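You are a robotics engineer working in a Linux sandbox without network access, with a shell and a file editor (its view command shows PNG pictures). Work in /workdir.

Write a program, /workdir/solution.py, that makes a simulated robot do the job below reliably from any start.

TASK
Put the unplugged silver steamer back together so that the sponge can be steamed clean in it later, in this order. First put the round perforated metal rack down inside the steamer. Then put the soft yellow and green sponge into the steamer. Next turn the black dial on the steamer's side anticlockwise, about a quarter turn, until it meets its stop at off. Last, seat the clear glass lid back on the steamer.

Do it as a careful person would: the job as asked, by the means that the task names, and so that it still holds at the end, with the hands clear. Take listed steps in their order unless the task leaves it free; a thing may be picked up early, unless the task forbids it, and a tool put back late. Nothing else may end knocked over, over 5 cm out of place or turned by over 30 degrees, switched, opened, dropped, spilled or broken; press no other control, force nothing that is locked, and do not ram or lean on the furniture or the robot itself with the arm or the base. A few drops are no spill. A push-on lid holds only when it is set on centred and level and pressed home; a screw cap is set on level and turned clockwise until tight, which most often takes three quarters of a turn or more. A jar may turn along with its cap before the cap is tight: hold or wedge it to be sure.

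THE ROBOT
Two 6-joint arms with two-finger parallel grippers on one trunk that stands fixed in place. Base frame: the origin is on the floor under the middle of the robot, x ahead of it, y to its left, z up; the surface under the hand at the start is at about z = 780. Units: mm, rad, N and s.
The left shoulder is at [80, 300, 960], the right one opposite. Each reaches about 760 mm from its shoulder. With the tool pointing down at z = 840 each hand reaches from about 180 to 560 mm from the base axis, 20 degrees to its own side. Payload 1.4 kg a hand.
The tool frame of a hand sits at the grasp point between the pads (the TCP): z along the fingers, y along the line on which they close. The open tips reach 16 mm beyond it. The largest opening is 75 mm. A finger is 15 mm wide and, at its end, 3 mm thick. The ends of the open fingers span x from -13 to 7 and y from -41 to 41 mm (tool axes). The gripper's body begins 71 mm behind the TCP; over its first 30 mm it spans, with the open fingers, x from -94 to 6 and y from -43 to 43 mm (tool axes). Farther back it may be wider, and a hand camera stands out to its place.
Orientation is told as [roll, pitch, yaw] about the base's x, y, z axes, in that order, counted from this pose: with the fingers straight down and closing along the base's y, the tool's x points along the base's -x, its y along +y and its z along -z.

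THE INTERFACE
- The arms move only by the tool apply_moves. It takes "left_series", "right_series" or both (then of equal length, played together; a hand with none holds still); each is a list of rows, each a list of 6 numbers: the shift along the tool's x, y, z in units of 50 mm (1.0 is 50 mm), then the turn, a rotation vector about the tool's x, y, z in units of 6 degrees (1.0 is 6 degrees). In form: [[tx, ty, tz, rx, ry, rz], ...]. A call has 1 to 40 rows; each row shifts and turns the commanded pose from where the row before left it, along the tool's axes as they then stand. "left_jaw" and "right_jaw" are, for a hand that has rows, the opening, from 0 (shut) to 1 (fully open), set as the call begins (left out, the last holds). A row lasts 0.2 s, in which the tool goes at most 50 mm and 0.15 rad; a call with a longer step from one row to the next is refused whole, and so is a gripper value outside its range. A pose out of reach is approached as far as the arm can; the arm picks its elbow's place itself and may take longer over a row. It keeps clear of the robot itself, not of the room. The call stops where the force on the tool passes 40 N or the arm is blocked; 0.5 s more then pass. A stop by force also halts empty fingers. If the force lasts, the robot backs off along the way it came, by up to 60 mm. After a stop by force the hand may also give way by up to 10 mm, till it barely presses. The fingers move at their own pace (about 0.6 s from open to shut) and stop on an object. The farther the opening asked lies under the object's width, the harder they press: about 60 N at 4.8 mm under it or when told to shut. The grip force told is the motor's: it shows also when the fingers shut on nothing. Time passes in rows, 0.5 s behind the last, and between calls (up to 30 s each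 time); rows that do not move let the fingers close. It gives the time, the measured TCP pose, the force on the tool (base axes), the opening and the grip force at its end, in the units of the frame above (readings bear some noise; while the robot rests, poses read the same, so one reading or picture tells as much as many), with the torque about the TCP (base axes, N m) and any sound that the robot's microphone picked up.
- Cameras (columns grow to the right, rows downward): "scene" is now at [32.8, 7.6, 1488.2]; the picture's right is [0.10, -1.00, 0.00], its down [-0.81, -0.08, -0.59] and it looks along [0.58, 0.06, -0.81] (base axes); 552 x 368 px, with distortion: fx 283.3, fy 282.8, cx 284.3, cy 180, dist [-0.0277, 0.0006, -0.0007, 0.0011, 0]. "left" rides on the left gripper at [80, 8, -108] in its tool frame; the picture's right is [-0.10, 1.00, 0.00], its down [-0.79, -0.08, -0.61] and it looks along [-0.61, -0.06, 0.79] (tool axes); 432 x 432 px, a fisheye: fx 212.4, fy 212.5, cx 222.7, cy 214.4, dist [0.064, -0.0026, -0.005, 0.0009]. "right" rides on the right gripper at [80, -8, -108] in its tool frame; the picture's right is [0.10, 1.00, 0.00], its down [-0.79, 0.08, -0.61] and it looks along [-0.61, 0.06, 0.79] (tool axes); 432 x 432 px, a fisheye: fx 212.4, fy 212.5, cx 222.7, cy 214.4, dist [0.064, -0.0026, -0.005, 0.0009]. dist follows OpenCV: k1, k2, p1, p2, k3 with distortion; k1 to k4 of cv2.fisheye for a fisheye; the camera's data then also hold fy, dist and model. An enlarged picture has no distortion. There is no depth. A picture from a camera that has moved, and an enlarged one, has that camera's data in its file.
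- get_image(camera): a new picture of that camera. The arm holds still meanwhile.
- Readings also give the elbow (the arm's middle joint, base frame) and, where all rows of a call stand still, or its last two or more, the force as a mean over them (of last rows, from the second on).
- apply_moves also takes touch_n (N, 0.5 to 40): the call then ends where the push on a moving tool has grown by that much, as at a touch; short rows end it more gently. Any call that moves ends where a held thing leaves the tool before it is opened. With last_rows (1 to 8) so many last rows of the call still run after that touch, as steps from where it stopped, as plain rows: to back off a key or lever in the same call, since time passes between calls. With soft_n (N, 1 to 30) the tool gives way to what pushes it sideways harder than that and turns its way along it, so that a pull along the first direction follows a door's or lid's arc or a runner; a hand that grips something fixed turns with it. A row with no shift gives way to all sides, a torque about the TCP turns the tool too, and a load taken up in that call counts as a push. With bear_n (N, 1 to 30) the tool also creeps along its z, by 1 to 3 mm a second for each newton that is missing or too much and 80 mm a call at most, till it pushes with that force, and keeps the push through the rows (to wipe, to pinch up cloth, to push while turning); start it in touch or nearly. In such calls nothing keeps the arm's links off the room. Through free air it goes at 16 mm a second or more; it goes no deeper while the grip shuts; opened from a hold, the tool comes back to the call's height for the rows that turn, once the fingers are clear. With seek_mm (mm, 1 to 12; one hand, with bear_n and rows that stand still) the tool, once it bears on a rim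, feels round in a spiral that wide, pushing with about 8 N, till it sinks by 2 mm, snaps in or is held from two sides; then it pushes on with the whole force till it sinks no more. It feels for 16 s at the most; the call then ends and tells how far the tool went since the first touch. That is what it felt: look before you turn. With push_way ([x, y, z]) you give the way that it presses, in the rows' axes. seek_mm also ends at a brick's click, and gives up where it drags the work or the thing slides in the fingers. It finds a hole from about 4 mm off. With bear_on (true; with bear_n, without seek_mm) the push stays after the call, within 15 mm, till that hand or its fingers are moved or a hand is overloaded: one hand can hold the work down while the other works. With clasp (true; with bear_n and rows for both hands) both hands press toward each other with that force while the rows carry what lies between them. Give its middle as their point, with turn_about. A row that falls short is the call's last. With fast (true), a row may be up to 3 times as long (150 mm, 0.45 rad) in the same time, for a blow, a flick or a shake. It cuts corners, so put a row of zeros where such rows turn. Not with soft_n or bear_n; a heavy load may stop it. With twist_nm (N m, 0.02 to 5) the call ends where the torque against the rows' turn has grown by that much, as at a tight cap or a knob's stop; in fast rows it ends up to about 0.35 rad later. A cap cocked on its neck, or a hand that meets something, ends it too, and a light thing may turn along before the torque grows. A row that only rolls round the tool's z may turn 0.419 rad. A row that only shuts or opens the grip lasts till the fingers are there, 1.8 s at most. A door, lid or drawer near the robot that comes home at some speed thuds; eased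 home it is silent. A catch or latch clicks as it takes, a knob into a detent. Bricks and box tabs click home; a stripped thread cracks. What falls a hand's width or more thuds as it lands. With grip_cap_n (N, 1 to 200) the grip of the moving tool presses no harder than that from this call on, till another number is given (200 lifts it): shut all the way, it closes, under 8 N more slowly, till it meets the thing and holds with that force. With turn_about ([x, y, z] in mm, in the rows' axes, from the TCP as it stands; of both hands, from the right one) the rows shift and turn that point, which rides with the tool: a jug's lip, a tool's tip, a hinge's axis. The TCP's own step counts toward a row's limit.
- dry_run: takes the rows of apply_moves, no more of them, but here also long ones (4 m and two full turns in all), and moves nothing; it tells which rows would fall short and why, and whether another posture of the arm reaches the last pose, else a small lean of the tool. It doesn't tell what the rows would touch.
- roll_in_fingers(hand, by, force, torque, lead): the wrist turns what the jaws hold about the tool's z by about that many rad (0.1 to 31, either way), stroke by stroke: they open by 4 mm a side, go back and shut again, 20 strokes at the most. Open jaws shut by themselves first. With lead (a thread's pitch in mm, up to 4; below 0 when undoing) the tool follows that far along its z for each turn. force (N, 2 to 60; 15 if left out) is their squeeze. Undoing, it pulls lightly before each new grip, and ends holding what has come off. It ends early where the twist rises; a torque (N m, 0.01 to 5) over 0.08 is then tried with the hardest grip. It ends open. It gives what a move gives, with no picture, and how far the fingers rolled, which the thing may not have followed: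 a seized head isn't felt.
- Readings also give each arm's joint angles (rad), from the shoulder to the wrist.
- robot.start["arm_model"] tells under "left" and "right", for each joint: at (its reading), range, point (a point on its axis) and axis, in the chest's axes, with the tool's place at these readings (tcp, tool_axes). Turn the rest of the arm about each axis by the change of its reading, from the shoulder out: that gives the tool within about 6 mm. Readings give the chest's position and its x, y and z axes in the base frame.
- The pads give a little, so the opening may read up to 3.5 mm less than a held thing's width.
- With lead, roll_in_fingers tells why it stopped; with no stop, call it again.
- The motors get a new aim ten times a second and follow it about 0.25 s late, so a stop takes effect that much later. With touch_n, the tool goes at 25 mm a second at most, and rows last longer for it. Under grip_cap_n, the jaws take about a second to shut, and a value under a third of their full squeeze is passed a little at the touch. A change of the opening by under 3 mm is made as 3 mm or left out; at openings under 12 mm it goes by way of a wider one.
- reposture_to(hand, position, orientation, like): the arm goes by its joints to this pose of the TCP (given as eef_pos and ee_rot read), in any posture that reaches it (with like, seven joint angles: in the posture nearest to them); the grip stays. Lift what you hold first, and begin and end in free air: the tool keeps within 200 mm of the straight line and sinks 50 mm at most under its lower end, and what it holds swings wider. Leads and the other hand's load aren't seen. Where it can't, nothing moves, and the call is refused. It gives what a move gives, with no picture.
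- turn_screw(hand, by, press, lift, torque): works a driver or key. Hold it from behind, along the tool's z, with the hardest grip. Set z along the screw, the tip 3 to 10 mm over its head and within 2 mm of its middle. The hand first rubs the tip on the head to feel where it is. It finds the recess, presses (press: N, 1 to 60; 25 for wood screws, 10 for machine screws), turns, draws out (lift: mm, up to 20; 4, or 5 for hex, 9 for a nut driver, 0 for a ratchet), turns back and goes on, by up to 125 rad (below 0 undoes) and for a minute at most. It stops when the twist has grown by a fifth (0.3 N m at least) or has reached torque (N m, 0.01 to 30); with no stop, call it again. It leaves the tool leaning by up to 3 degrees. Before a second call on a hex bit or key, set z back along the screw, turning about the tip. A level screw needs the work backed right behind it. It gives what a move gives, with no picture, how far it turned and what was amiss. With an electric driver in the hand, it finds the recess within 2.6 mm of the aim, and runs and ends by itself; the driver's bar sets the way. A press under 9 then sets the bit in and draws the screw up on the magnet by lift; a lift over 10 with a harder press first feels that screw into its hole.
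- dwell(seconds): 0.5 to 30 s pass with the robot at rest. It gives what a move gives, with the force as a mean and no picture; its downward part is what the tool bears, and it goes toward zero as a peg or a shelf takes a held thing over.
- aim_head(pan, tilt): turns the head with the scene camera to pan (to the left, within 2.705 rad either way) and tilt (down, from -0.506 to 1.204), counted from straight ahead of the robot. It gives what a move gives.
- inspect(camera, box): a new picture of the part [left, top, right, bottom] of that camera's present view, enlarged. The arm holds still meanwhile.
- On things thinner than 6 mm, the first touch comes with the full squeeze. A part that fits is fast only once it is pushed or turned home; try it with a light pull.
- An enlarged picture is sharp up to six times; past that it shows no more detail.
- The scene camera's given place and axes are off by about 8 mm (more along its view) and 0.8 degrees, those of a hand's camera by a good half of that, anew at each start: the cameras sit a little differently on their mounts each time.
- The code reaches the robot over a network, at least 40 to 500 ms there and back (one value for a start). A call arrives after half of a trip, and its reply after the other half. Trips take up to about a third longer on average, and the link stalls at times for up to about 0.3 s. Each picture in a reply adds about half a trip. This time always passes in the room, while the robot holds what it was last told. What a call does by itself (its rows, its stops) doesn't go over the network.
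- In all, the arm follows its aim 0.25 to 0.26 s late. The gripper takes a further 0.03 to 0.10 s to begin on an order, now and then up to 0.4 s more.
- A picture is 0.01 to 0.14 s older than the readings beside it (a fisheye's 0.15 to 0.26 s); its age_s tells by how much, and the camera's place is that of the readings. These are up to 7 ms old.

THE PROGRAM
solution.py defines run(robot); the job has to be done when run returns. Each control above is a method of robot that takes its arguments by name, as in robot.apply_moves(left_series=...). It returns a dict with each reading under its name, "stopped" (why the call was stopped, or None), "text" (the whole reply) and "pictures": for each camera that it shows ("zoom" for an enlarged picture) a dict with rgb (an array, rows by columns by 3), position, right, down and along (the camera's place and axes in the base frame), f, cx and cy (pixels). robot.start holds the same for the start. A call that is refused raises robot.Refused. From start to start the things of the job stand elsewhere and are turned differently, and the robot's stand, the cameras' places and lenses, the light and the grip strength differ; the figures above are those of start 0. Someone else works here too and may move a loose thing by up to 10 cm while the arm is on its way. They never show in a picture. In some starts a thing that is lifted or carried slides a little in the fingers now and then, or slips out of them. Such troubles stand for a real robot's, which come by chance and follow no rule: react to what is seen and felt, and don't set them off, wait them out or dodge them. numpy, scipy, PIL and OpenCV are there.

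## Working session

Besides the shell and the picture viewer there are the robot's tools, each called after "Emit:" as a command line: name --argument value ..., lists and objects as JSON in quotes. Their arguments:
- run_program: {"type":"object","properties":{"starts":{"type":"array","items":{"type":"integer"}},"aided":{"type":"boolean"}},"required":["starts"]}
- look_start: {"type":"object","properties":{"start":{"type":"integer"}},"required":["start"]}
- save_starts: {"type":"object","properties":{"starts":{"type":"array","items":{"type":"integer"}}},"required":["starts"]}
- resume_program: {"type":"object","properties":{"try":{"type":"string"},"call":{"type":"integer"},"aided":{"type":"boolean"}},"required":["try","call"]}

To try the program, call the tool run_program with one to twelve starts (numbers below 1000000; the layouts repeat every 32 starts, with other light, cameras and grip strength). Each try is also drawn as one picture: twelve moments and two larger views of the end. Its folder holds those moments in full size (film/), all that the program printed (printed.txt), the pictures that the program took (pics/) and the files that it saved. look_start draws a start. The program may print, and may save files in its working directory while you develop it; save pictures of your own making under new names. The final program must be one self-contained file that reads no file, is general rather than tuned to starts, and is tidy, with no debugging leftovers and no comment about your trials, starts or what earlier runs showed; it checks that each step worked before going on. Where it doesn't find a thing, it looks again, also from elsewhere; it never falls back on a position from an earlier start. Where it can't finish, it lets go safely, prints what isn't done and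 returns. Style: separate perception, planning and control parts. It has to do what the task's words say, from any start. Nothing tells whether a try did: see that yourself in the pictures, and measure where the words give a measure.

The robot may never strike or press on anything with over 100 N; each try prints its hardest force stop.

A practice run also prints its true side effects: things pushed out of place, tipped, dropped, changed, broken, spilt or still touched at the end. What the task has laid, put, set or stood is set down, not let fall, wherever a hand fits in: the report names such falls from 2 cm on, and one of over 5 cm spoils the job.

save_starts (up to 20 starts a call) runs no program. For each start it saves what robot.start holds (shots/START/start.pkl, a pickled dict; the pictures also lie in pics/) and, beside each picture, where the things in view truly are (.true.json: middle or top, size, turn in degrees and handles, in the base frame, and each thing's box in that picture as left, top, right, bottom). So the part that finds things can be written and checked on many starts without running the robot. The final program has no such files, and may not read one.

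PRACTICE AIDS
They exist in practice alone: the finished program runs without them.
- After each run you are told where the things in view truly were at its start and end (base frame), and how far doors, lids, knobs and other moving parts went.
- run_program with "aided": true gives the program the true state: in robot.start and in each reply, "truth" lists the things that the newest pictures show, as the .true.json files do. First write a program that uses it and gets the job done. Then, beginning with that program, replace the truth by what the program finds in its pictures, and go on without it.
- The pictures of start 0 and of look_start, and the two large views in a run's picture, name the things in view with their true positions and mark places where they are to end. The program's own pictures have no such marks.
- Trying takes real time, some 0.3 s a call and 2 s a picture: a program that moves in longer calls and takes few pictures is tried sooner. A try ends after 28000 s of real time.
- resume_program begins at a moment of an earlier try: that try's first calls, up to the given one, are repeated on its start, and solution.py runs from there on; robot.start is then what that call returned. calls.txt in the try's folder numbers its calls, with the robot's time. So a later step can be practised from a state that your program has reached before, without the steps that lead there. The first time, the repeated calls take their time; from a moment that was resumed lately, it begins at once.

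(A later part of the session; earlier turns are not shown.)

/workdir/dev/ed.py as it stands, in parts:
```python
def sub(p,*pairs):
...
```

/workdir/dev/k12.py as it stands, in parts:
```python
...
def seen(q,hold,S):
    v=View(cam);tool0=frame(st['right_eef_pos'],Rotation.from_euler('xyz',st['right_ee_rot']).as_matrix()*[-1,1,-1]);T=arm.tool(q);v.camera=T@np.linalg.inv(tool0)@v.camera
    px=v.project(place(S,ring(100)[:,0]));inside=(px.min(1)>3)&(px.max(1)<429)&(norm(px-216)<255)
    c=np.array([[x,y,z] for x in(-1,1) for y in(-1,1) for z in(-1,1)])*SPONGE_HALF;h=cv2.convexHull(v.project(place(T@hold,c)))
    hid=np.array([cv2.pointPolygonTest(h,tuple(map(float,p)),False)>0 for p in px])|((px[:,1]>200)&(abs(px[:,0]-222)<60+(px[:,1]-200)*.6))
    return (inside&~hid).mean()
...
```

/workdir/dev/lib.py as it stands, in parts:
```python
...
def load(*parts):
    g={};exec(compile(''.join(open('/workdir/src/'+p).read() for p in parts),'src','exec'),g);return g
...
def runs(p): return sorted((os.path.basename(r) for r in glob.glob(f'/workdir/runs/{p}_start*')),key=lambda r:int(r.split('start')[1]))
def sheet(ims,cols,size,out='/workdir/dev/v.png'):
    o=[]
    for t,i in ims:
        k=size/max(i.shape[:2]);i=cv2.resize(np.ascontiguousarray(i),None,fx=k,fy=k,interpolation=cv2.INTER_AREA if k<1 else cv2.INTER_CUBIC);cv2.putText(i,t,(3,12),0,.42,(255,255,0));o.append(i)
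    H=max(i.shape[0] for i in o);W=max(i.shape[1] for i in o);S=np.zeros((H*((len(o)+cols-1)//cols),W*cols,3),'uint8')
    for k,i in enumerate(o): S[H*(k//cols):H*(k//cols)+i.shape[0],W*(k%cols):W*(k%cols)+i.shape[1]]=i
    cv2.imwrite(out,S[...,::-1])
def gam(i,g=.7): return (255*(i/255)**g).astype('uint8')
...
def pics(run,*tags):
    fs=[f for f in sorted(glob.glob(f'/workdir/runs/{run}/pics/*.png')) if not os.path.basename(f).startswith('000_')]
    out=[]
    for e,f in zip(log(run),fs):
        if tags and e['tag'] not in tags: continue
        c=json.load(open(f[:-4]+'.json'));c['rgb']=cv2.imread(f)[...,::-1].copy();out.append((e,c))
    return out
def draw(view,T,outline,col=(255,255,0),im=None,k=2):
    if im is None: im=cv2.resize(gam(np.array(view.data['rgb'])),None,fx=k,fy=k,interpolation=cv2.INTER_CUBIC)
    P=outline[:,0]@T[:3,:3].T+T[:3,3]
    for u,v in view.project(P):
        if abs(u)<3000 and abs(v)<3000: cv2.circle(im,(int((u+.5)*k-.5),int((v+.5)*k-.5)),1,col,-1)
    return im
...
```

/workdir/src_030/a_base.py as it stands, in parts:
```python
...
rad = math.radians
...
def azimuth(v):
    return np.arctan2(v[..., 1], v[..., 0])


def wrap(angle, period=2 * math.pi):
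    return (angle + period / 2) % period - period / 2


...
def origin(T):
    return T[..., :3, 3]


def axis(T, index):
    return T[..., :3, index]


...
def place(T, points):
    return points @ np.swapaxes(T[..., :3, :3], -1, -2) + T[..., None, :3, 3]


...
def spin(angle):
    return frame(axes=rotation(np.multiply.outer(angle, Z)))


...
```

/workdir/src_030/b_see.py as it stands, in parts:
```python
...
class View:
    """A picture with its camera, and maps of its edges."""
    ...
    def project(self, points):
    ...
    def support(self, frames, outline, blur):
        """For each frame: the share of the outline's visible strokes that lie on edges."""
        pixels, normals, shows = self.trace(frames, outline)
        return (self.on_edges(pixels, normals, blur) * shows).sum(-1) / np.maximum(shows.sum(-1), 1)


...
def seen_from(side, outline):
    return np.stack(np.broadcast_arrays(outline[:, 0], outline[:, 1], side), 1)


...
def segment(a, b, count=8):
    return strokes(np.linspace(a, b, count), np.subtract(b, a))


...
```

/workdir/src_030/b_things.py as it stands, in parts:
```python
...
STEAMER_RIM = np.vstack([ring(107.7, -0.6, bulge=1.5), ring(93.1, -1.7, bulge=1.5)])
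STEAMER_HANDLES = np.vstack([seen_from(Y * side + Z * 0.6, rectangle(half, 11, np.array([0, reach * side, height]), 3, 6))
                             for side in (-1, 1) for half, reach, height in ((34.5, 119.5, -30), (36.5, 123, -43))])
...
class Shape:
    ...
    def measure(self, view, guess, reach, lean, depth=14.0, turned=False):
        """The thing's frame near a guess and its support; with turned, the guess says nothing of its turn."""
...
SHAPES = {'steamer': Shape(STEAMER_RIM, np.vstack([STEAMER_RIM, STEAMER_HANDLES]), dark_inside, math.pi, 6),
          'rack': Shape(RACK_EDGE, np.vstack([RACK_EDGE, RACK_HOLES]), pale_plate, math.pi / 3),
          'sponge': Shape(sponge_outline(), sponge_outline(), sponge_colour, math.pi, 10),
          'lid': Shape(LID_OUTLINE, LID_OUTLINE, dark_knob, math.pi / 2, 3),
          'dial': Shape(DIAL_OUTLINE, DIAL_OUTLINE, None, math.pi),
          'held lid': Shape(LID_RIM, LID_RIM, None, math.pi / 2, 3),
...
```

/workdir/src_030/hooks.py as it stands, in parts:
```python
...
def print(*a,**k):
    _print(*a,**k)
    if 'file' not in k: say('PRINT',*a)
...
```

```bash
cd /workdir/src; cat b_see.py b_things.py; cat ../dev/sv.py
```

```text
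# ---------------------------------------------------------------- perception

class View:
    """A picture with its camera, and maps of its edges."""

    def __init__(self, picture, correction=np.eye(4)):
        self.data = picture
        self.camera = correction @ frame(picture['position'], np.c_[picture['right'], picture['down'], picture['along']])
        self.colour = np.asarray(picture['rgb'], np.float32) / 255
        self.brightness = self.colour.mean(2)
        red, green, blue = np.moveaxis(cv2.GaussianBlur(self.colour, (0, 0), 1.0), 2, 0)
        total = red + green + blue + 0.03
        self.spongy = np.clip(np.minimum(green - blue, 2 * green - 1.3 * red) / total, 0, 0.2) * 5
        self.pale = np.minimum(np.minimum(red, green), blue) ** 0.5
        self.edges, self.fields = self.find_edges(), {}

    def project(self, points):
        x, y, z = np.moveaxis((points - origin(self.camera)) @ self.camera[:3, :3], -1, 0)
        lens, k = self.data.get('model'), self.data.get('dist')
        if lens == 'fisheye':
            r = np.hypot(x, y) + 1e-9
            angle = np.minimum(np.arctan2(r, z), 1.6)
            scale = angle * np.polyval([*k[::-1], 1], angle ** 2) / r
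            x, y = x * scale, y * scale
        else:
            x, y = x / np.maximum(z, 1), y / np.maximum(z, 1)
            if k is not None:
                r2 = np.minimum(x * x + y * y, 4)
                scale = np.polyval([k[4], k[1], k[0], 1], r2) + 2 * (k[2] * y + k[3] * x)
                x, y = x * scale + k[3] * r2, y * scale + k[2] * r2
        f = self.data['f']
        return np.stack([self.data['cx'] + f * x, self.data['cy'] + self.data.get('fy', f) * y], -1).astype(np.float32)

    def sample(self, image, points):
        pixels = self.project(points)
        return cv2.remap(image, pixels[..., 0], pixels[..., 1], cv2.INTER_LINEAR)

    def contrast(self, image, frames, inside, around):
        """For each frame: how much higher an image reads at some of its points than at others."""
        return self.sample(image, place(frames, inside)).mean(-1) - self.sample(image, place(frames, around)).mean(-1)

    def pixels_per_mm(self, point):
        return self.data['f'] / norm(point - origin(self.camera))

    def find_edges(self):
        """Thin edges, each as the doubled angle of its normal, weighted by how far it stands out of the grain."""
        image = cv2.GaussianBlur(np.sqrt(self.colour + 0.01), (0, 0), 0.9)
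        gx, gy = cv2.Sobel(image, -1, 1, 0) / 8, cv2.Sobel(image, -1, 0, 1) / 8
        doubled = ((gx + 1j * gy) ** 2).mean(2)
        strength = np.sqrt(np.abs(doubled))
        gradient = np.sqrt(doubled) * 3e4
        thin = cv2.Canny(gradient.real.astype(np.int16), gradient.imag.astype(np.int16), 1, 1, L2gradient=True) > 0
        grain = 3 * np.median(strength[self.brightness > 0.02]) + 0.002
        doubled *= thin / (strength ** 2 + grain ** 2)
        return np.dstack([doubled.real, doubled.imag]).astype(np.float32)

    def on_edges(self, pixels, normals, blur):
        """About 1 where the picture has an edge through a pixel and square to its normal, about 0 elsewhere."""
        if blur not in self.fields:
            near, around = (cv2.GaussianBlur(self.edges, (0, 0), width) for width in (blur, 3 * blur + 3))
            self.fields[blur] = (near - around) * (3.4 * blur)
        field = cv2.remap(self.fields[blur], pixels[..., 0], pixels[..., 1], cv2.INTER_LINEAR)
        x, y = np.moveaxis(normals, -1, 0)
        return np.clip(field[..., 0] * (x * x - y * y) + field[..., 1] * 2 * x * y, -0.3, 1)

    def trace(self, frames, outline):
        """For each frame and each stroke of an outline: its pixel, its normal in the picture, whether it shows."""
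        start, end = (self.project(place(frames, outline[:, i])) for i in (0, 1))
        eye = ((origin(self.camera) - origin(frames))[:, None] @ frames[:, :3, :3])[:, 0]
        shows = eye @ outline[:, 2].T >= (outline[:, 0] * outline[:, 2]).sum(1)
        return start, (unit(end - start)[..., ::-1] * [1, -1]).astype(np.float32), shows

    def support(self, frames, outline, blur):
        """For each frame: the share of the outline's visible strokes that lie on edges."""
        pixels, normals, shows = self.trace(frames, outline)
        return (self.on_edges(pixels, normals, blur) * shows).sum(-1) / np.maximum(shows.sum(-1), 1)


def strokes(points, directions):
    """An outline: short strokes along the edges of a thing, each as its two ends and the side it is seen from."""
    return np.stack([points, points + 0.5 * unit(directions), 0 * points], 1)


def seen_from(side, outline):
    return np.stack(np.broadcast_arrays(outline[:, 0], outline[:, 1], side), 1)


def seen_from_inside(outline):
    return seen_from(-unit(outline[:, 0] * [1, 1, 0]), outline)


def ring(radius, height=0.0, count=72, centre=(0, 0, 0), phase=0.0, bulge=0.0):
    """A ring about z; it may bulge toward four corners, as the rims of the steamer and of its lid do."""
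    def at(angles):
        return heading(angles) * (radius - bulge * np.cos(4 * angles))[:, None] + Z * height + centre
    angles = np.arange(count) * 2 * math.pi / count + phase
    return strokes(at(angles), at(angles + 0.01) - at(angles - 0.01))


def segment(a, b, count=8):
    return strokes(np.linspace(a, b, count), np.subtract(b, a))


def rectangle(half_x, half_y, centre, rounding=0.0, count=8):
    x, y = X * half_x, Y * half_y
    sides = [(y * side, x - X * rounding) for side in (-1, 1)] + [(x * side, y - Y * rounding) for side in (-1, 1)]
    return np.vstack([segment(centre + middle - half, centre + middle + half, count) for middle, half in sides])


def disc(radius, height=0.0, count=40):
    """Points spread evenly over a disc."""
    index = np.arange(count)
    return heading(index * 2.4) * radius * np.sqrt((index[:, None] + 0.5) / count) + Z * height


def peaks(view, frames, scores, spacing, count):
    """The best frames that lie at least so many pixels from each other."""
    pixels, scores, best = view.project(origin(frames)), scores.copy(), []
    for _ in range(count):
        index = np.argmax(scores)
        best.append(frames[index])
        scores[norm(pixels - pixels[index]) < spacing] = -np.inf
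    return best


def fit(view, outline, guess, reach, depth, turn, cue=None, blurs=(4.0, 2.8, 2.0, 1.3), count=500):
    """Draws an outline onto the picture's edges from many starts at once; returns the best frame and its support.

    The starts lie around the guess: within reach across the line of sight, depth along it, turn about its own axes.
    """
    sight = unit(origin(guess) - origin(view.camera))
    across = unit(np.cross(sight, axis(view.camera, 1)))
    shifts = np.array([across * reach, np.cross(sight, across) * reach, sight * depth])

    def frames(x):
        return moved(guess, x[..., :3] @ shifts, (x[..., 3:] * turn) @ guess[:3, :3].T)

    points = place(guess, outline[:, 0])[:, None]
    lens = view.project(points + np.eye(3)) - view.project(points)
    x = np.random.default_rng(0).uniform(-1, 1, (count, 6))
    for blur in blurs:
        for _ in range(4):
            T = frames(x)
            pixels, normals, shows = view.trace(T, outline)
            behind, ahead = (np.maximum(view.on_edges(pixels + side * blur * normals, normals, blur), 0) * shows
                             for side in (-0.5, 0.5))
            way = normals[..., :1] * lens[..., 0] + normals[..., 1:] * lens[..., 1]
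            lever = place(T, outline[:, 0]) - origin(T)[:, None]
            J = np.dstack([way @ shifts.T, np.cross(lever, way) @ guess[:3, :3] * turn])
            stiffness = (J.transpose(0, 2, 1) * (ahead + behind)[:, None] / 2) @ J + 6 * np.eye(6)
            pull = (blur * (ahead - behind)[:, None] @ J)[:, 0] - 3 * x
            x = np.clip(x + np.linalg.solve(stiffness, pull[..., None])[..., 0], -2, 2)
        scores = view.support(frames(x), outline, blur) - 0.004 * norm(x) ** 2
        x = x[np.argsort(-scores if cue is None else -scores - cue(view, frames(x)))[:len(x) // 3 + 4]]
    return frames(x[0]), float(view.support(frames(x[:1]), outline, blurs[-1])[0])


def sponge_outline():
    """The far edges of the green top, and on the near sides the seam under the green and the lower edge."""
    parts = []
    for out, along, reach, half in ((X, Y, 46.5, 24), (-X, Y, 46.5, 24), (Y, X, 31.5, 39), (-Y, X, 31.5, 39)):
        for side, middle in ((-out, out * 1.5 + Z * 15.7), (out, Z * 10.4), (out, -out * 0.7 - Z * 14.5)):
            middle = middle + out * reach
            parts.append(seen_from(side, segment(middle - along * half, middle + along * half, 10)))
    return np.vstack(parts)


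RACK_EDGE = ring(RACK_RADIUS, count=90)
HOLE_CENTRES = np.vstack([heading(np.arange(count) * 2 * math.pi / count - rad(17.2)) * radius
                          for count, radius in ((6, 18), (12, 34), (18, 50), (24, 66))])
RACK_HOLES = np.vstack([ring(4, count=4, centre=centre, phase=i) for i, centre in enumerate(HOLE_CENTRES)])
STEAMER_RIM = np.vstack([ring(107.7, -0.6, bulge=1.5), ring(93.1, -1.7, bulge=1.5)])
STEAMER_HANDLES = np.vstack([seen_from(Y * side + Z * 0.6, rectangle(half, 11, np.array([0, reach * side, height]), 3, 6))
                             for side in (-1, 1) for half, reach, height in ((34.5, 119.5, -30), (36.5, 123, -43))])
FINGER_OUTLINE_OFFSET = np.array([1.2, -0.8, -3.3])
LID_RIM = np.vstack([ring(106.6, 13, bulge=1.5), ring(94.2, 16.7, phase=0.04, bulge=1.5),
                     seen_from_inside(ring(87, 6.5, 48, bulge=1.5))])
LID_OUTLINE = np.vstack([LID_RIM, ring(22, 56, 36)])
KNOB_OUTLINE = np.vstack([ring(106.6, 13, 60)[11:50], ring(94.5, 16.7, 60, phase=0.05)[10:50],
                          ring(105.5, 10.8, 60)[22:39], segment([0, -15, 63], [0, 15, 63], 10),
                          *(segment([0, side * r0, z0], [0, side * r1, z1], count) for side in (-1, 1)
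                            for r0, z0, r1, z1, count in ((10.8, 40, 10.8, 46, 8), (13.8, 48, 19.8, 51.8, 5),
                                                          (20.8, 53.8, 20.5, 58.5, 10)))])
DIAL_OUTLINE = np.vstack([ring(35.5, -13, 60), ring(15.5, count=30), rectangle(16.2, 4.6, Z * 10, 1.5),
                          *(segment([7, y, 10], [16, y, 10], 10) for y in (-1.2, 1.2))])


def dark_inside(view, frames):
    return -view.contrast(view.pale, frames, disc(80), ring(101, count=24)[:, 0])


def pale_plate(view, frames):
    return view.contrast(view.pale, frames, disc(76), ring(92, count=24)[:, 0])


def dark_knob(view, frames):
    return -view.contrast(view.pale, frames, disc(17, 56, 12), ring(36, 56, 16)[:, 0])


def white_pointer(view, frames):
    stripe = np.linspace([8, 0, 10], [15, 0, 10], 4)
    return view.contrast(view.pale, frames, stripe, np.vstack([stripe + 3 * Y, stripe - 3 * Y]))


def sponge_colour(view, frames):
    return 0.5 * view.contrast(view.spongy, frames, disc(1, count=24) * [44, 28, 0] + Z * 15, ring(68, 5, 16)[:, 0])


class Shape:
    """How a thing looks: a coarse outline to find it by, a fine one to measure it by, and a cue of its shades.

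    The fine outline repeats with the period; the coarse one is tried at so many turns within it.
    """

    def __init__(self, coarse, fine, cue, period, turns=1):
        self.coarse, self.fine, self.cue, self.period, self.turns = coarse, fine, cue, period, turns

    def candidates(self, view, height, count=3):
        """The likeliest places of the thing anywhere on the table."""
        x, y = np.meshgrid(np.arange(150.0, 800, 6), np.arange(-600.0, 600, 6))
        frames = frame(np.c_[x.ravel(), y.ravel(), np.full(x.size, height)])
        likely = frames[np.argsort(-self.cue(view, frames))[:1500], None]
        likely = (likely @ turns_about_z(self.period, self.turns)).reshape(-1, 4, 4)
        return peaks(view, likely, view.support(likely, self.coarse, 1.6) + self.cue(view, likely), 15, count)

    def measure(self, view, guess, reach, lean, depth=14.0, turned=False):
        """The thing's frame near a guess and its support; with turned, the guess says nothing of its turn."""
        starts = guess @ turns_about_z(self.period, self.turns if turned else 1)
        T = max((fit(view, self.coarse, T, reach, depth, [lean, lean, 0.15], count=300) for T in starts), key=lambda found: found[1])[0]
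        if turned:
            frames = T @ turns_about_z(self.period, round(self.period / rad(1.5)))
            T = frames[np.argmax(view.support(frames, self.fine, 2.0))]
        return fit(view, self.fine, T, 2.0, depth / 2, [lean / 2, lean / 2, 0.06], None, (2.8, 2.0, 1.3), 60)


SHAPES = {'steamer': Shape(STEAMER_RIM, np.vstack([STEAMER_RIM, STEAMER_HANDLES]), dark_inside, math.pi, 6),
          'rack': Shape(RACK_EDGE, np.vstack([RACK_EDGE, RACK_HOLES]), pale_plate, math.pi / 3),
          'sponge': Shape(sponge_outline(), sponge_outline(), sponge_colour, math.pi, 10),
          'lid': Shape(LID_OUTLINE, LID_OUTLINE, dark_knob, math.pi / 2, 3),
          'dial': Shape(DIAL_OUTLINE, DIAL_OUTLINE, None, math.pi),
          'held lid': Shape(LID_RIM, LID_RIM, None, math.pi / 2, 3),
          'knob': Shape(KNOB_OUTLINE, KNOB_OUTLINE, None, 2 * math.pi)}
SHAPES['held rack'] = SHAPES['rack']


def finger_outline(opening):
    edges = (((7, 2.2, 14), (7, 7.4, -14), 10), ((7, 11.3, -22), (7, 23, -52), 10),
             ((-9.1, 0, 14), (-27.7, 0, -12), 6), ((7, 0.3, 15.8), (7, 2.2, 15.8), 2))
    return np.vstack([segment((a + Y * opening / 2) * [1, side, 1], (b + Y * opening / 2) * [1, side, 1], count)
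                      for side in (-1, 1) for a, b, count in edges])


def mount_error(view, tool, opening):
    """The shift, in tool axes, from where a hand camera is said to sit to where its own fingers show it to be."""
    seen, support = fit(view, finger_outline(opening), tool, 6.0, 6.0, 0.0)
    return FINGER_OUTLINE_OFFSET - origin(np.linalg.inv(tool) @ seen), support


def levelling(camera, rack):
    """The correction of the scene camera that makes the rack, as it was seen, stand level on the table."""
    turn = rotation(np.cross(axis(rack, 2), Z))
    sight = turn @ (origin(rack) - origin(camera))
    way = unit(sight) - Z
    shift = way * (RESTING_Z['rack'] - origin(camera)[2] - sight[2]) / way[2]
    return frame(origin(camera) + shift, turn) @ frame(-origin(camera))


def upright(T, height):
    return frame(origin(T) * [1, 1, 0] + Z * height, rotation(Z * azimuth(axis(T, 0))))


def legs_shown(view, rack):
    """How well a view from the side shows legs where the rack's frame has them."""
    legs = np.vstack([segment(out * 56 - Z * 12, out * 47 - Z * 52, 14) for out in heading(np.arange(3) * 2 * math.pi / 3)])
    across = unit(np.cross(origin(rack) - origin(view.camera), Z))
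    shifts = np.arange(-7.0, 7.1, 0.5)[:, None] * across
    return float(np.max(sum(view.support(moved(rack, shifts + across * side), legs, 1.5) for side in (-2.2, 2.2))) / 2)


def rack_inside(view, steamer):
    """The rack's frame in the steamer, at any lean that it can rest at, found by its holes; and its support."""
    middle = origin(steamer) - Z * (POT_DEPTH - RACK_HEIGHT - 2)
    scale, shade = view.pixels_per_mm(middle), np.log(view.brightness + 0.02)
    spots = np.tanh(12 * (cv2.GaussianBlur(shade, (0, 0), 5.5 * scale) - cv2.GaussianBlur(shade, (0, 0), 2.4 * scale)))

    def on_holes(view, frames):
        return view.sample(spots, place(frames, HOLE_CENTRES)).mean(-1)

    leans = [heading(way) * lean for lean in np.radians(np.arange(0, 57, 7))
             for way in np.linspace(0, 2 * math.pi, 1 + int(45 * lean), endpoint=False)]
    span = np.arange(-21, 22, 3.5)
    shifts = np.array([[x, y, 0] for x in span for y in span])
    starts = []
    for lean in leans:
        near = shifts[norm(shifts) < 9 + 18 * norm(lean)]
        frames = (frame(middle + near, rotation(lean))[:, None] @ turns_about_z(math.pi / 3, 15)).reshape(-1, 4, 4)
        scores = on_holes(view, frames)
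        starts.append((scores.max(), frames[np.argmax(scores)]))
    starts.sort(key=lambda start: -start[0])
    fits = [fit(view, SHAPES['rack'].fine, T, 3.0, 10.0, [0.08, 0.08, 0.05], on_holes, (2.0, 1.3, 1.3), 60) for _, T in starts[:8]]
    return max(fits, key=lambda fit: fit[1])


def sponge_inside(view, steamer):
    """How much of the sponge's colour shows on the rack in the steamer, in areas of the sponge's face."""
    plate = steamer @ frame(-Z * (POT_DEPTH - RACK_HEIGHT - SPONGE_HALF[2]))
    share = (view.sample(view.spongy, place(plate[None], disc(85, count=600))) > 0.4).mean()
    return float(share * math.pi * 85 ** 2 / (4 * SPONGE_HALF[0] * SPONGE_HALF[1]))


def dial_turn(view, dial):
    """The turn of the dial's pointer anticlockwise from level, judged against the zero mark; and its support."""
    fits = [fit(view, DIAL_OUTLINE, dial @ spin(turn), 40.0, 20.0, [0.14, 0.14, 0.14], white_pointer)
            for turn in np.radians(range(-15, 106, 15))]
    bar, support = max(fits, key=lambda found: found[1] + white_pointer(view, found[0][None])[0])
    turns = azimuth(axis(np.linalg.inv(dial) @ bar, 0)) + np.radians(range(-9, 10))
    zero = np.array([0, 27.7, -13])
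    digit, beside = zero + ring(1, count=12)[:, 0] * [1.4, 2.3, 0], zero + np.outer([-3.2, 0, 3.2], X)
    return turns[np.argmax(view.contrast(view.pale, bar @ spin(-turns), digit, beside))], support
"""sv.py RUN(prefix or full) TAGSUBSTR [cols size] : show pictures with fits"""
from lib import *
globals().update(load('a_base.py','b_see.py','b_things.py'))
o=[]
for r in [x for p in sys.argv[1].split(',') for x in ([p] if 'start' in p else runs(p))]:
    for e,c in pics(r):
        if not any((t[1:]==str(e['n']) if t[0]=='#' else (t.rstrip('!') in e['tag'] and (t[-1]!='!' or e['control']=='inspect'))) for t in sys.argv[2].split(',')): continue
        v=View(c);v.camera=e['camera'];im=cv2.resize(gam(c['rgb'],.6),None,fx=2,fy=2,interpolation=cv2.INTER_CUBIC)
        for f in e.get("fits",[])[:1]: draw(v,f[2],SHAPES[f[0]].fine,im=im)
        o.append(('%s #%d %s'%(r[4:],e['n'],e['tag'][:30]),im))
sheet(o,*map(int,sys.argv[3:] or(4,420)));print(len(o))
```

```bash
cd /workdir/dev; python sv.py 031_start47 '#16,#164,#166,#48' 2 600
```

```text
4
```

View /workdir/dev/v.png

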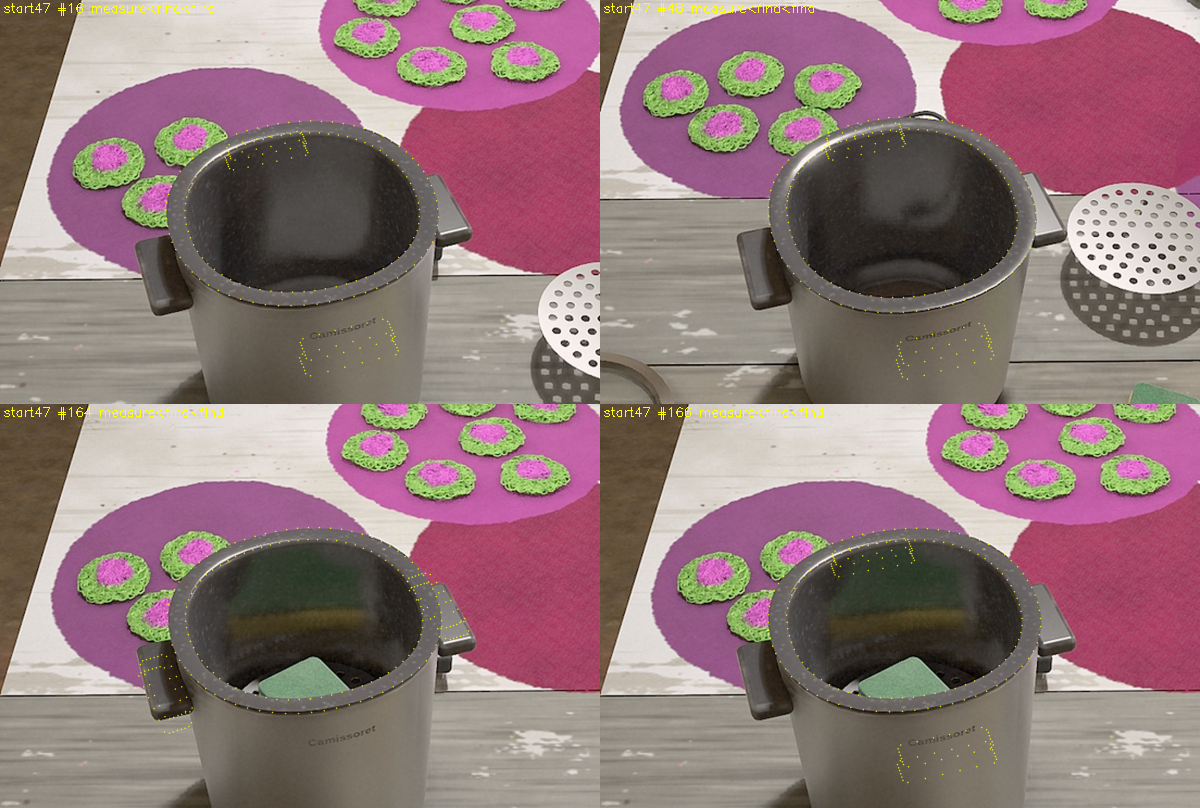

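```bash
cd /workdir/dev; cat > z2.py <<'E'
from lib import *
globals().update(load('a_base.py','b_see.py','b_things.py'))
D=[];seen=set()
for p in range(20,32):
  for r in runs('%03d'%p):
    try: P=pics(r)
    except Exception as ex: continue
    for e,c in P:
        if e['control']=='inspect' and e['tag'].startswith('measure<find') and e.get('fits') and e['fits'][0][0]=='steamer' and 'steamer' in e['truth'] and e['fits'][0][3]>.35:
            t=e['truth']['steamer'];key=(r.split('start')[1],round(t['centre'][0]/30),round(t['centre'][1]/30))
            if key in seen or t['tilt']>0: continue
            seen.add(key);D.append(dict(r=r,n=e['n'],c=c,cam=e['camera'],guess=e['fits'][0][1],T=e['fits'][0][2],yaw=rad(t['yaw']-90)))
pickle.dump(D,open('pots.pkl','wb'));print(len(D))
print([(d['r'],round(np.degrees(wrap(azimuth(axis(d['T'],0))-d['yaw'],math.pi)))) for d in D if abs(wrap(azimuth(axis(d['T'],0))-d['yaw'],math.pi))>rad(4)])
o=[]
for d in D[3::max(1,len(D)//10)][:10]:
    v=View(d['c']);v.camera=d['cam'];T=d['T']@spin(d['yaw']-azimuth(axis(d['T'],0)))
    im=cv2.resize(gam(d['c']['rgb'],.6),None,fx=4,fy=4,interpolation=cv2.INTER_CUBIC);draw(v,T,STEAMER_HANDLES,im=im,k=4)
    for s in(-1,1):
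        u=(v.project(place(T,np.array([[0,120.*s,-38]])))[0]*4).astype(int);im2=np.pad(im,((200,200),(200,200),(0,0)))
        o.append((d['r'][4:],im2[u[1]+200-150:u[1]+200+150,u[0]+200-150:u[0]+200+150]))
sheet(o,5,280)
E
python z2.py
```

```text
Traceback (most recent call last):
  File "/workdir/dev/z2.py", line 9, in <module>
    if e['control']=='inspect' and e['tag'].startswith('measure<find') and e.get('fits') and e['fits'][0][0]=='steamer' and 'steamer' in e['truth'] and e['fits'][0][3]>.35:
       ~^^^^^^^^^^^
TypeError: tuple indices must be integers or slices, not str
```

View /workdir/dev/v.png

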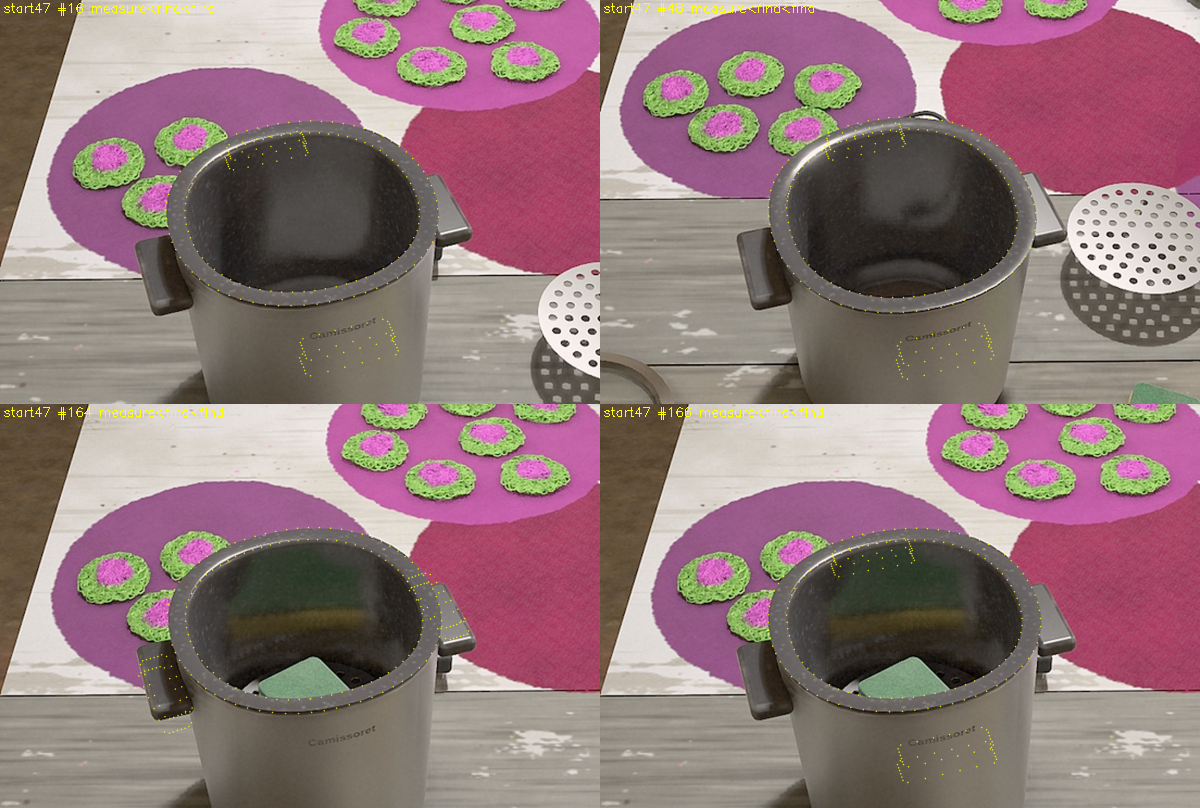

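```bash
cd /workdir/dev; sed -i "s/if e\['control'\]=='inspect' and e\['tag'\]/if isinstance(e,dict) and e['control']=='inspect' and e['tag']/" z2.py; python z2.py
```

```text
83
[('031_start47', 90), ('031_start47', 90)]
```

View /workdir/dev/v.png

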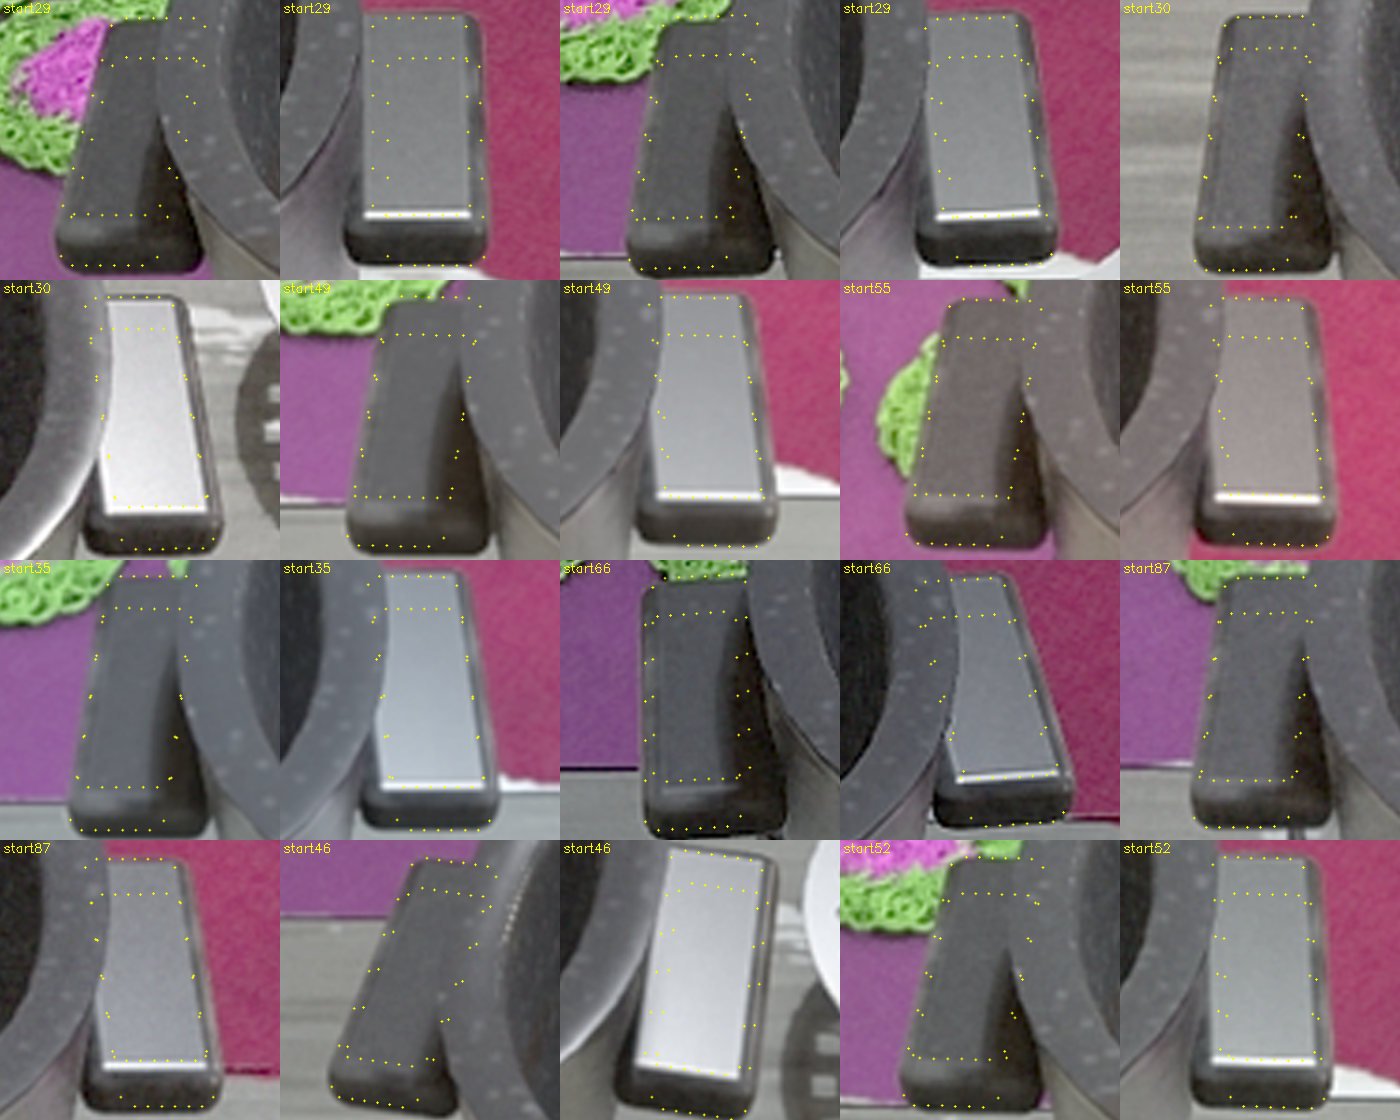

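```bash
cd /workdir/dev; cat > z3.py <<'E'
from lib import *
globals().update(load('a_base.py','b_see.py','b_things.py'))
D=pickle.load(open('pots.pkl','rb'))
for d in D:
    v=View(d['c']);v.camera=d['cam'];d['v']=v;d['Tt']=d['T']@spin(d['yaw']-azimuth(axis(d['T'],0)))
def handles(p):
    parts=[]
    for side in(-1,1):
        out=Y*side;face=out+Z*0.6
        parts.append(seen_from(face,segment(out*p[0]+Z*p[1]-X*31,out*p[0]+Z*p[1]+X*31,12)))
        for end in(-1,1):
            parts.append(seen_from(face,segment(out*112+Z*-30+X*end*p[2],out*128+Z*-30+X*end*p[2],6)))
            parts.append(seen_from(X*end+0.3*out,segment(out*108+Z*p[4]+X*end*p[3],out*130+Z*p[4]+X*end*p[3],8)))
    return np.vstack(parts)
def sup(o,b=2.0): return np.array([d['v'].support(d['Tt'][None]@spin(np.radians([-1.5,0,1.5])),o,b).max() for d in D])
p=np.array([134,-35,35,37,-44.])
for it in range(2):
  for i in range(5):
    c=[]
    for dl in np.arange(-3,3.1,1):
        q=p.copy();q[i]+=dl;c.append((sup(handles(q),1.3).mean(),dl))
    p[i]+=max(c)[1]
print(p,sup(handles(p)).mean(),sup(handles(p)).min(),'old',sup(STEAMER_HANDLES).mean(),sup(STEAMER_HANDLES).min())
def margin(o):
    m=[]
    for d in D:
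        a=np.radians(np.arange(-90,90,1.5));s=d['v'].support(d['Tt']@spin(a),o,2.0);m.append(s[abs(a)<rad(5)].max()-s[abs(a)>rad(15)].max())
    return np.array(m)
np.set_printoptions(precision=3)
for n,o in(('old',np.vstack([STEAMER_RIM,STEAMER_HANDLES])),('new',np.vstack([STEAMER_RIM,handles(p)])),('only',handles(p))):
    m=margin(o);print(n,np.sort(m)[:6],np.median(m),[D[i]['r'] for i in np.argsort(m)[:3]])
E
python z3.py
```

```text
[132. -34.  36.  37. -44.] 0.669776910457292 0.42174110412597654 old 0.3944192263017219 0.20768668254216513
old [-0.021  0.003  0.003  0.01   0.014  0.015] 0.05646478335062666 ['031_start47', '031_start47', '025_start61']
new [0.07  0.073 0.097 0.099 0.103 0.103] 0.13602110853163296 ['031_start44', '031_start47', '029_start66']
only [0.255 0.266 0.268 0.275 0.28  0.316] 0.5512939989566803 ['025_start32', '020_start0', '020_start0']
```

```bash
cd /workdir/dev; python - <<'E'
from ed import sub
sub('b_things.py',
(('STEAMER_HANDLES = ','FINGER_OUTLINE_OFFSET'),''),
('''RACK_EDGE = ''','''def handle_outline(out):
    """The outer and upper edges of the steamer's handle on one side, and the lower edge of its nearer end."""
    parts = [seen_from(out + Z * 0.6, segment(out * 132 - Z * 34 - X * 31, out * 132 - Z * 34 + X * 31, 12))]
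    for end in (-X, X):
        parts.append(seen_from(out + Z * 0.6, segment(out * 112, out * 128, 6) + [[end * 36 - Z * 30]] * np.c_[[1, 1, 0]]))
    return np.vstack(parts)


RACK_EDGE = '''))
sub('b_things.py',
(('def handle_outline','RACK_EDGE = '),'''def handle_outline(out):
    """The outer edge and the ends of the top of a steamer's handle, and the lower edge of its nearer end."""
    above, middle = out + Z * 0.6, out * 132 - Z * 34
    parts = [seen_from(above, segment(middle - X * 31, middle + X * 31, 12))]
    for end in (-X, X):
        top, foot = end * 36 - Z * 30, end * 37 - Z * 44
        parts.append(seen_from(above, segment(top + out * 112, top + out * 128, 6)))
        parts.append(seen_from(end + out * 0.3, segment(foot + out * 108, foot + out * 130, 8)))
    return np.vstack(parts)


'''),
("np.vstack([STEAMER_RIM, STEAMER_HANDLES])","STEAMER_OUTLINE"),
("FINGER_OUTLINE_OFFSET = ","STEAMER_OUTLINE = np.vstack([STEAMER_RIM, handle_outline(Y), handle_outline(-Y)])\nFINGER_OUTLINE_OFFSET = "))
E
cat > z4.py <<'E'
from lib import *
globals().update(load('a_base.py','b_see.py','b_things.py'))
D=pickle.load(open('pots.pkl','rb'));o=[]
for d in D:
    v=View(d['c']);v.camera=d['cam'];T,s=SHAPES['steamer'].measure(v,d['guess'],25.,.04,14.,True)
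    o.append([np.degrees(wrap(azimuth(axis(T,0))-d['yaw'],math.pi)),s*100,*origin(T-d['T'])])
o=np.array(o);print(o.mean(0),o.std(0),o.min(0),o.max(0))
E
python z4.py; ./tr.sh 031 39 turn_dial | cut -c1-170 | head -60
```

```text
[ 0.2 69.7  0.   0.1 -0. ] [0.7 3.1 0.8 0.1 0.7] [-1.8 55.5 -1.9 -0.1 -1.3] [ 1.6 75.2  1.4  0.3  1.8]
===== turn_dial
 107 fit steamer measure<find 0.48 [420.2 -56.7 1018.3] yaw -98 tilt 0.9 high 61 off [0. 3. -2.] [1. -0. -8.]
 plan_dial 57
 plan_dial 12
 108 r go<read_dial [402 -227 891][86 41 16] lag [2 1 0] 0.3 sag [0 0 0 0 0 0] F [0 -1 1] op 27.0
 dial_turn 0.65 turn -3
 plan_dial 12
 111 r go<twist [396 -231 867][75 9 89] lag [0 0 1] 0.6 sag [0 0 0 0 0 0] F [-1 1 2] op 27.0
 114 fit dial sight<twist 0.58 [405.9 -187.6 827. ] yaw -5 tilt 89.6 high 85 off [1. -17. -5.] [-0. 1. 3.]
 plan_dial 9
 115 r twist<turn_dial [403 -217 842][82 9 89] lag [-3 1 -7] 0.6 sag [0 0 0 0 0 0] F [-3 4 4] op 27.0
 !! 116 None [('the right forearm leant on something, up to 11 N', '')]
 116 r settle<twist [402 -217 840][82 9 89] lag [-3 1 -5] 0.9 sag [0 1 0 -1 0 0] F [-2 0 7] op 27.0
 !! 117 None [('the right forearm leant on something, up to 11 N', '')]
 117 r settle<twist [402 -217 840][82 9 88] lag [-2 1 -5] 1.3 sag [0 2 1 -1 0 0] F [0 0 8] op 27.0
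 !! 118 None [('the right forearm leant on something, up to 16 N', '')]
 118 r settle<twist [402 -217 840][82 9 89] lag [-2 1 -5] 0.5 sag [0 3 1 -1 0 0] F [2 0 9] op 27.0
 120 fit dial sight<twist 0.56 [402.7 -170.2 833.6] yaw -6 tilt 90.0 high 84 off [-2. 0. 2.] [-0. -1. 1.]
 plan_dial 10
 !! 121 None [('the right forearm leant on something, up to 16 N', '')]
 121 r twist<turn_dial [403 -213 835][78 8 89] lag [-3 7 -1] 1.2 sag [0 3 1 -1 0 0] F [-1 1 8] op 27.0
 !! 122 None [('the right forearm leant on something, up to 14 N', '')]
 122 r settle<twist [403 -212 835][78 8 89] lag [-3 6 -1] 1.1 sag [1 3 1 -1 0 0] F [1 -3 8] op 27.0
 !! 123 None [('the right forearm leant on something, up to 17 N', '')]
 123 r settle<twist [402 -210 835][78 8 89] lag [-2 3 -1] 1.1 sag [2 3 2 -1 0 0] F [1 -3 8] op 27.0
 !! 124 None [('the right forearm leant on something, up to 16 N', '')]
 124 r settle<twist [401 -208 836][79 8 89] lag [-2 2 -2] 0.7 sag [2 3 2 0 0 0] F [0 -3 9] op 27.0
 !! 125 stopped in row 3 (right hand): the arm was blocked; the commanded pose is now the measured one [('the right forearm leant on something, up to 
 125 r twist<turn_dial [402 -205 838][79 8 90] lag [0 -1 0] 0.1 sag [0 0 0 0 0 0] F [-1 2 0] op 27.0
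PRINT turn_dial: a move fell short: stopped in row 3 (right hand): the arm was blocked; the commanded pose is now the measured one
 126 r jaw let_go<recover [402 -205 838][79 8 90] op 27.0
 !! 127 None [('the right forearm leant on something, up to 8 N', '')]
 127 r leave<rest [392 -213 868][72 8 90] lag [2 -1 4] 0.9 sag [0 0 0 0 0 0] F [4 -5 -4] op 27.0
 129 r go<rest [234 -626 1010][-62 60 0] lag [0 -1 0] 0.3 sag [0 0 0 0 0 0] F [0 2 -2] op 27.0
 131 fit steamer measure<find 0.50 [420. -56.7 1018.5] yaw -95 tilt 0.7 high 68 off [-0. 3. -2.] [1. -0. -5.]
 plan_dial 59
 plan_dial 11
 132 r go<read_dial [415 -229 893][91 41 23] lag [-1 1 -1] 0.5 sag [0 0 0 0 0 0] F [-4 1 1] op 27.0
 dial_turn 0.64 turn -3
 plan_dial 11
 135 r go<twist [400 -232 866][78 9 90] lag [3 0 3] 0.6 sag [0 0 0 0 0 0] F [-2 3 1] op 27.0
 138 fit dial sight<twist 0.58 [406.4 -189.1 827.7] yaw -5 tilt 90.0 high 85 off [-3. -18. -4.] [0. 1. 0.]
 plan_dial 10
 139 r twist<turn_dial [405 -218 839][79 8 89] lag [-1 1 -6] 0.3 sag [0 0 0 0 0 0] F [-2 4 3] op 27.0
 !! 140 None [('the right forearm leant on something, up to 10 N', '')]
 140 r settle<twist [404 -218 839][79 8 90] lag [0 1 -5] 0.4 sag [0 1 0 -1 0 0] F [-1 -2 5] op 27.0
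 !! 141 None [('the right forearm leant on something, up to 13 N', '')]
 141 r settle<twist [404 -218 839][79 8 90] lag [0 1 -5] 0.8 sag [0 2 0 -1 0 0] F [-3 1 7] op 27.0
 !! 142 None [('the right forearm leant on something, up to 13 N', '')]
 142 r settle<twist [404 -217 838][80 8 89] lag [-1 0 -4] 0.5 sag [0 2 0 -2 0 -1] F [-7 5 11] op 27.0
 144 fit dial sight<twist 0.58 [407.6 -168.9 831.2] yaw -5 tilt 89.6 high 85 off [-1. 2. -1.] [-1. -2. 0.]
 plan_dial 10
 !! 145 stopped in row 5 (right hand): the arm was blocked; the commanded pose is now the measured one [('the right forearm leant on something, up to 
 145 r twist<turn_dial [407 -218 842][80 8 91] lag [0 0 0] 0.1 sag [0 0 0 0 0 0] F [0 0 0] op 27.0
PRINT turn_dial: a move fell short: stopped in row 5 (right hand): the arm was blocked; the commanded pose is now the measured one
 !! 146 None [('the right forearm leant on something, up to 6 N', '')]
 146 r leave<rest [405 -214 867][78 9 90] lag [1 -2 6] 0.4 sag [0 0 0 0 0 0] F [2 -4 -1] op 27.0
 148 r go<rest [234 -628 1010][-62 60 0] lag [0 2 0] 0.4 sag [0 0 0 0 0 0] F [1 0 -1] op 27.0
 150 fit steamer measure<find 0.48 [420.2 -56.7 1018.2] yaw -98 tilt 0.8 high 61 off [0. 3. -2.] [1. -0. -8.]
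 plan_dial 57
```

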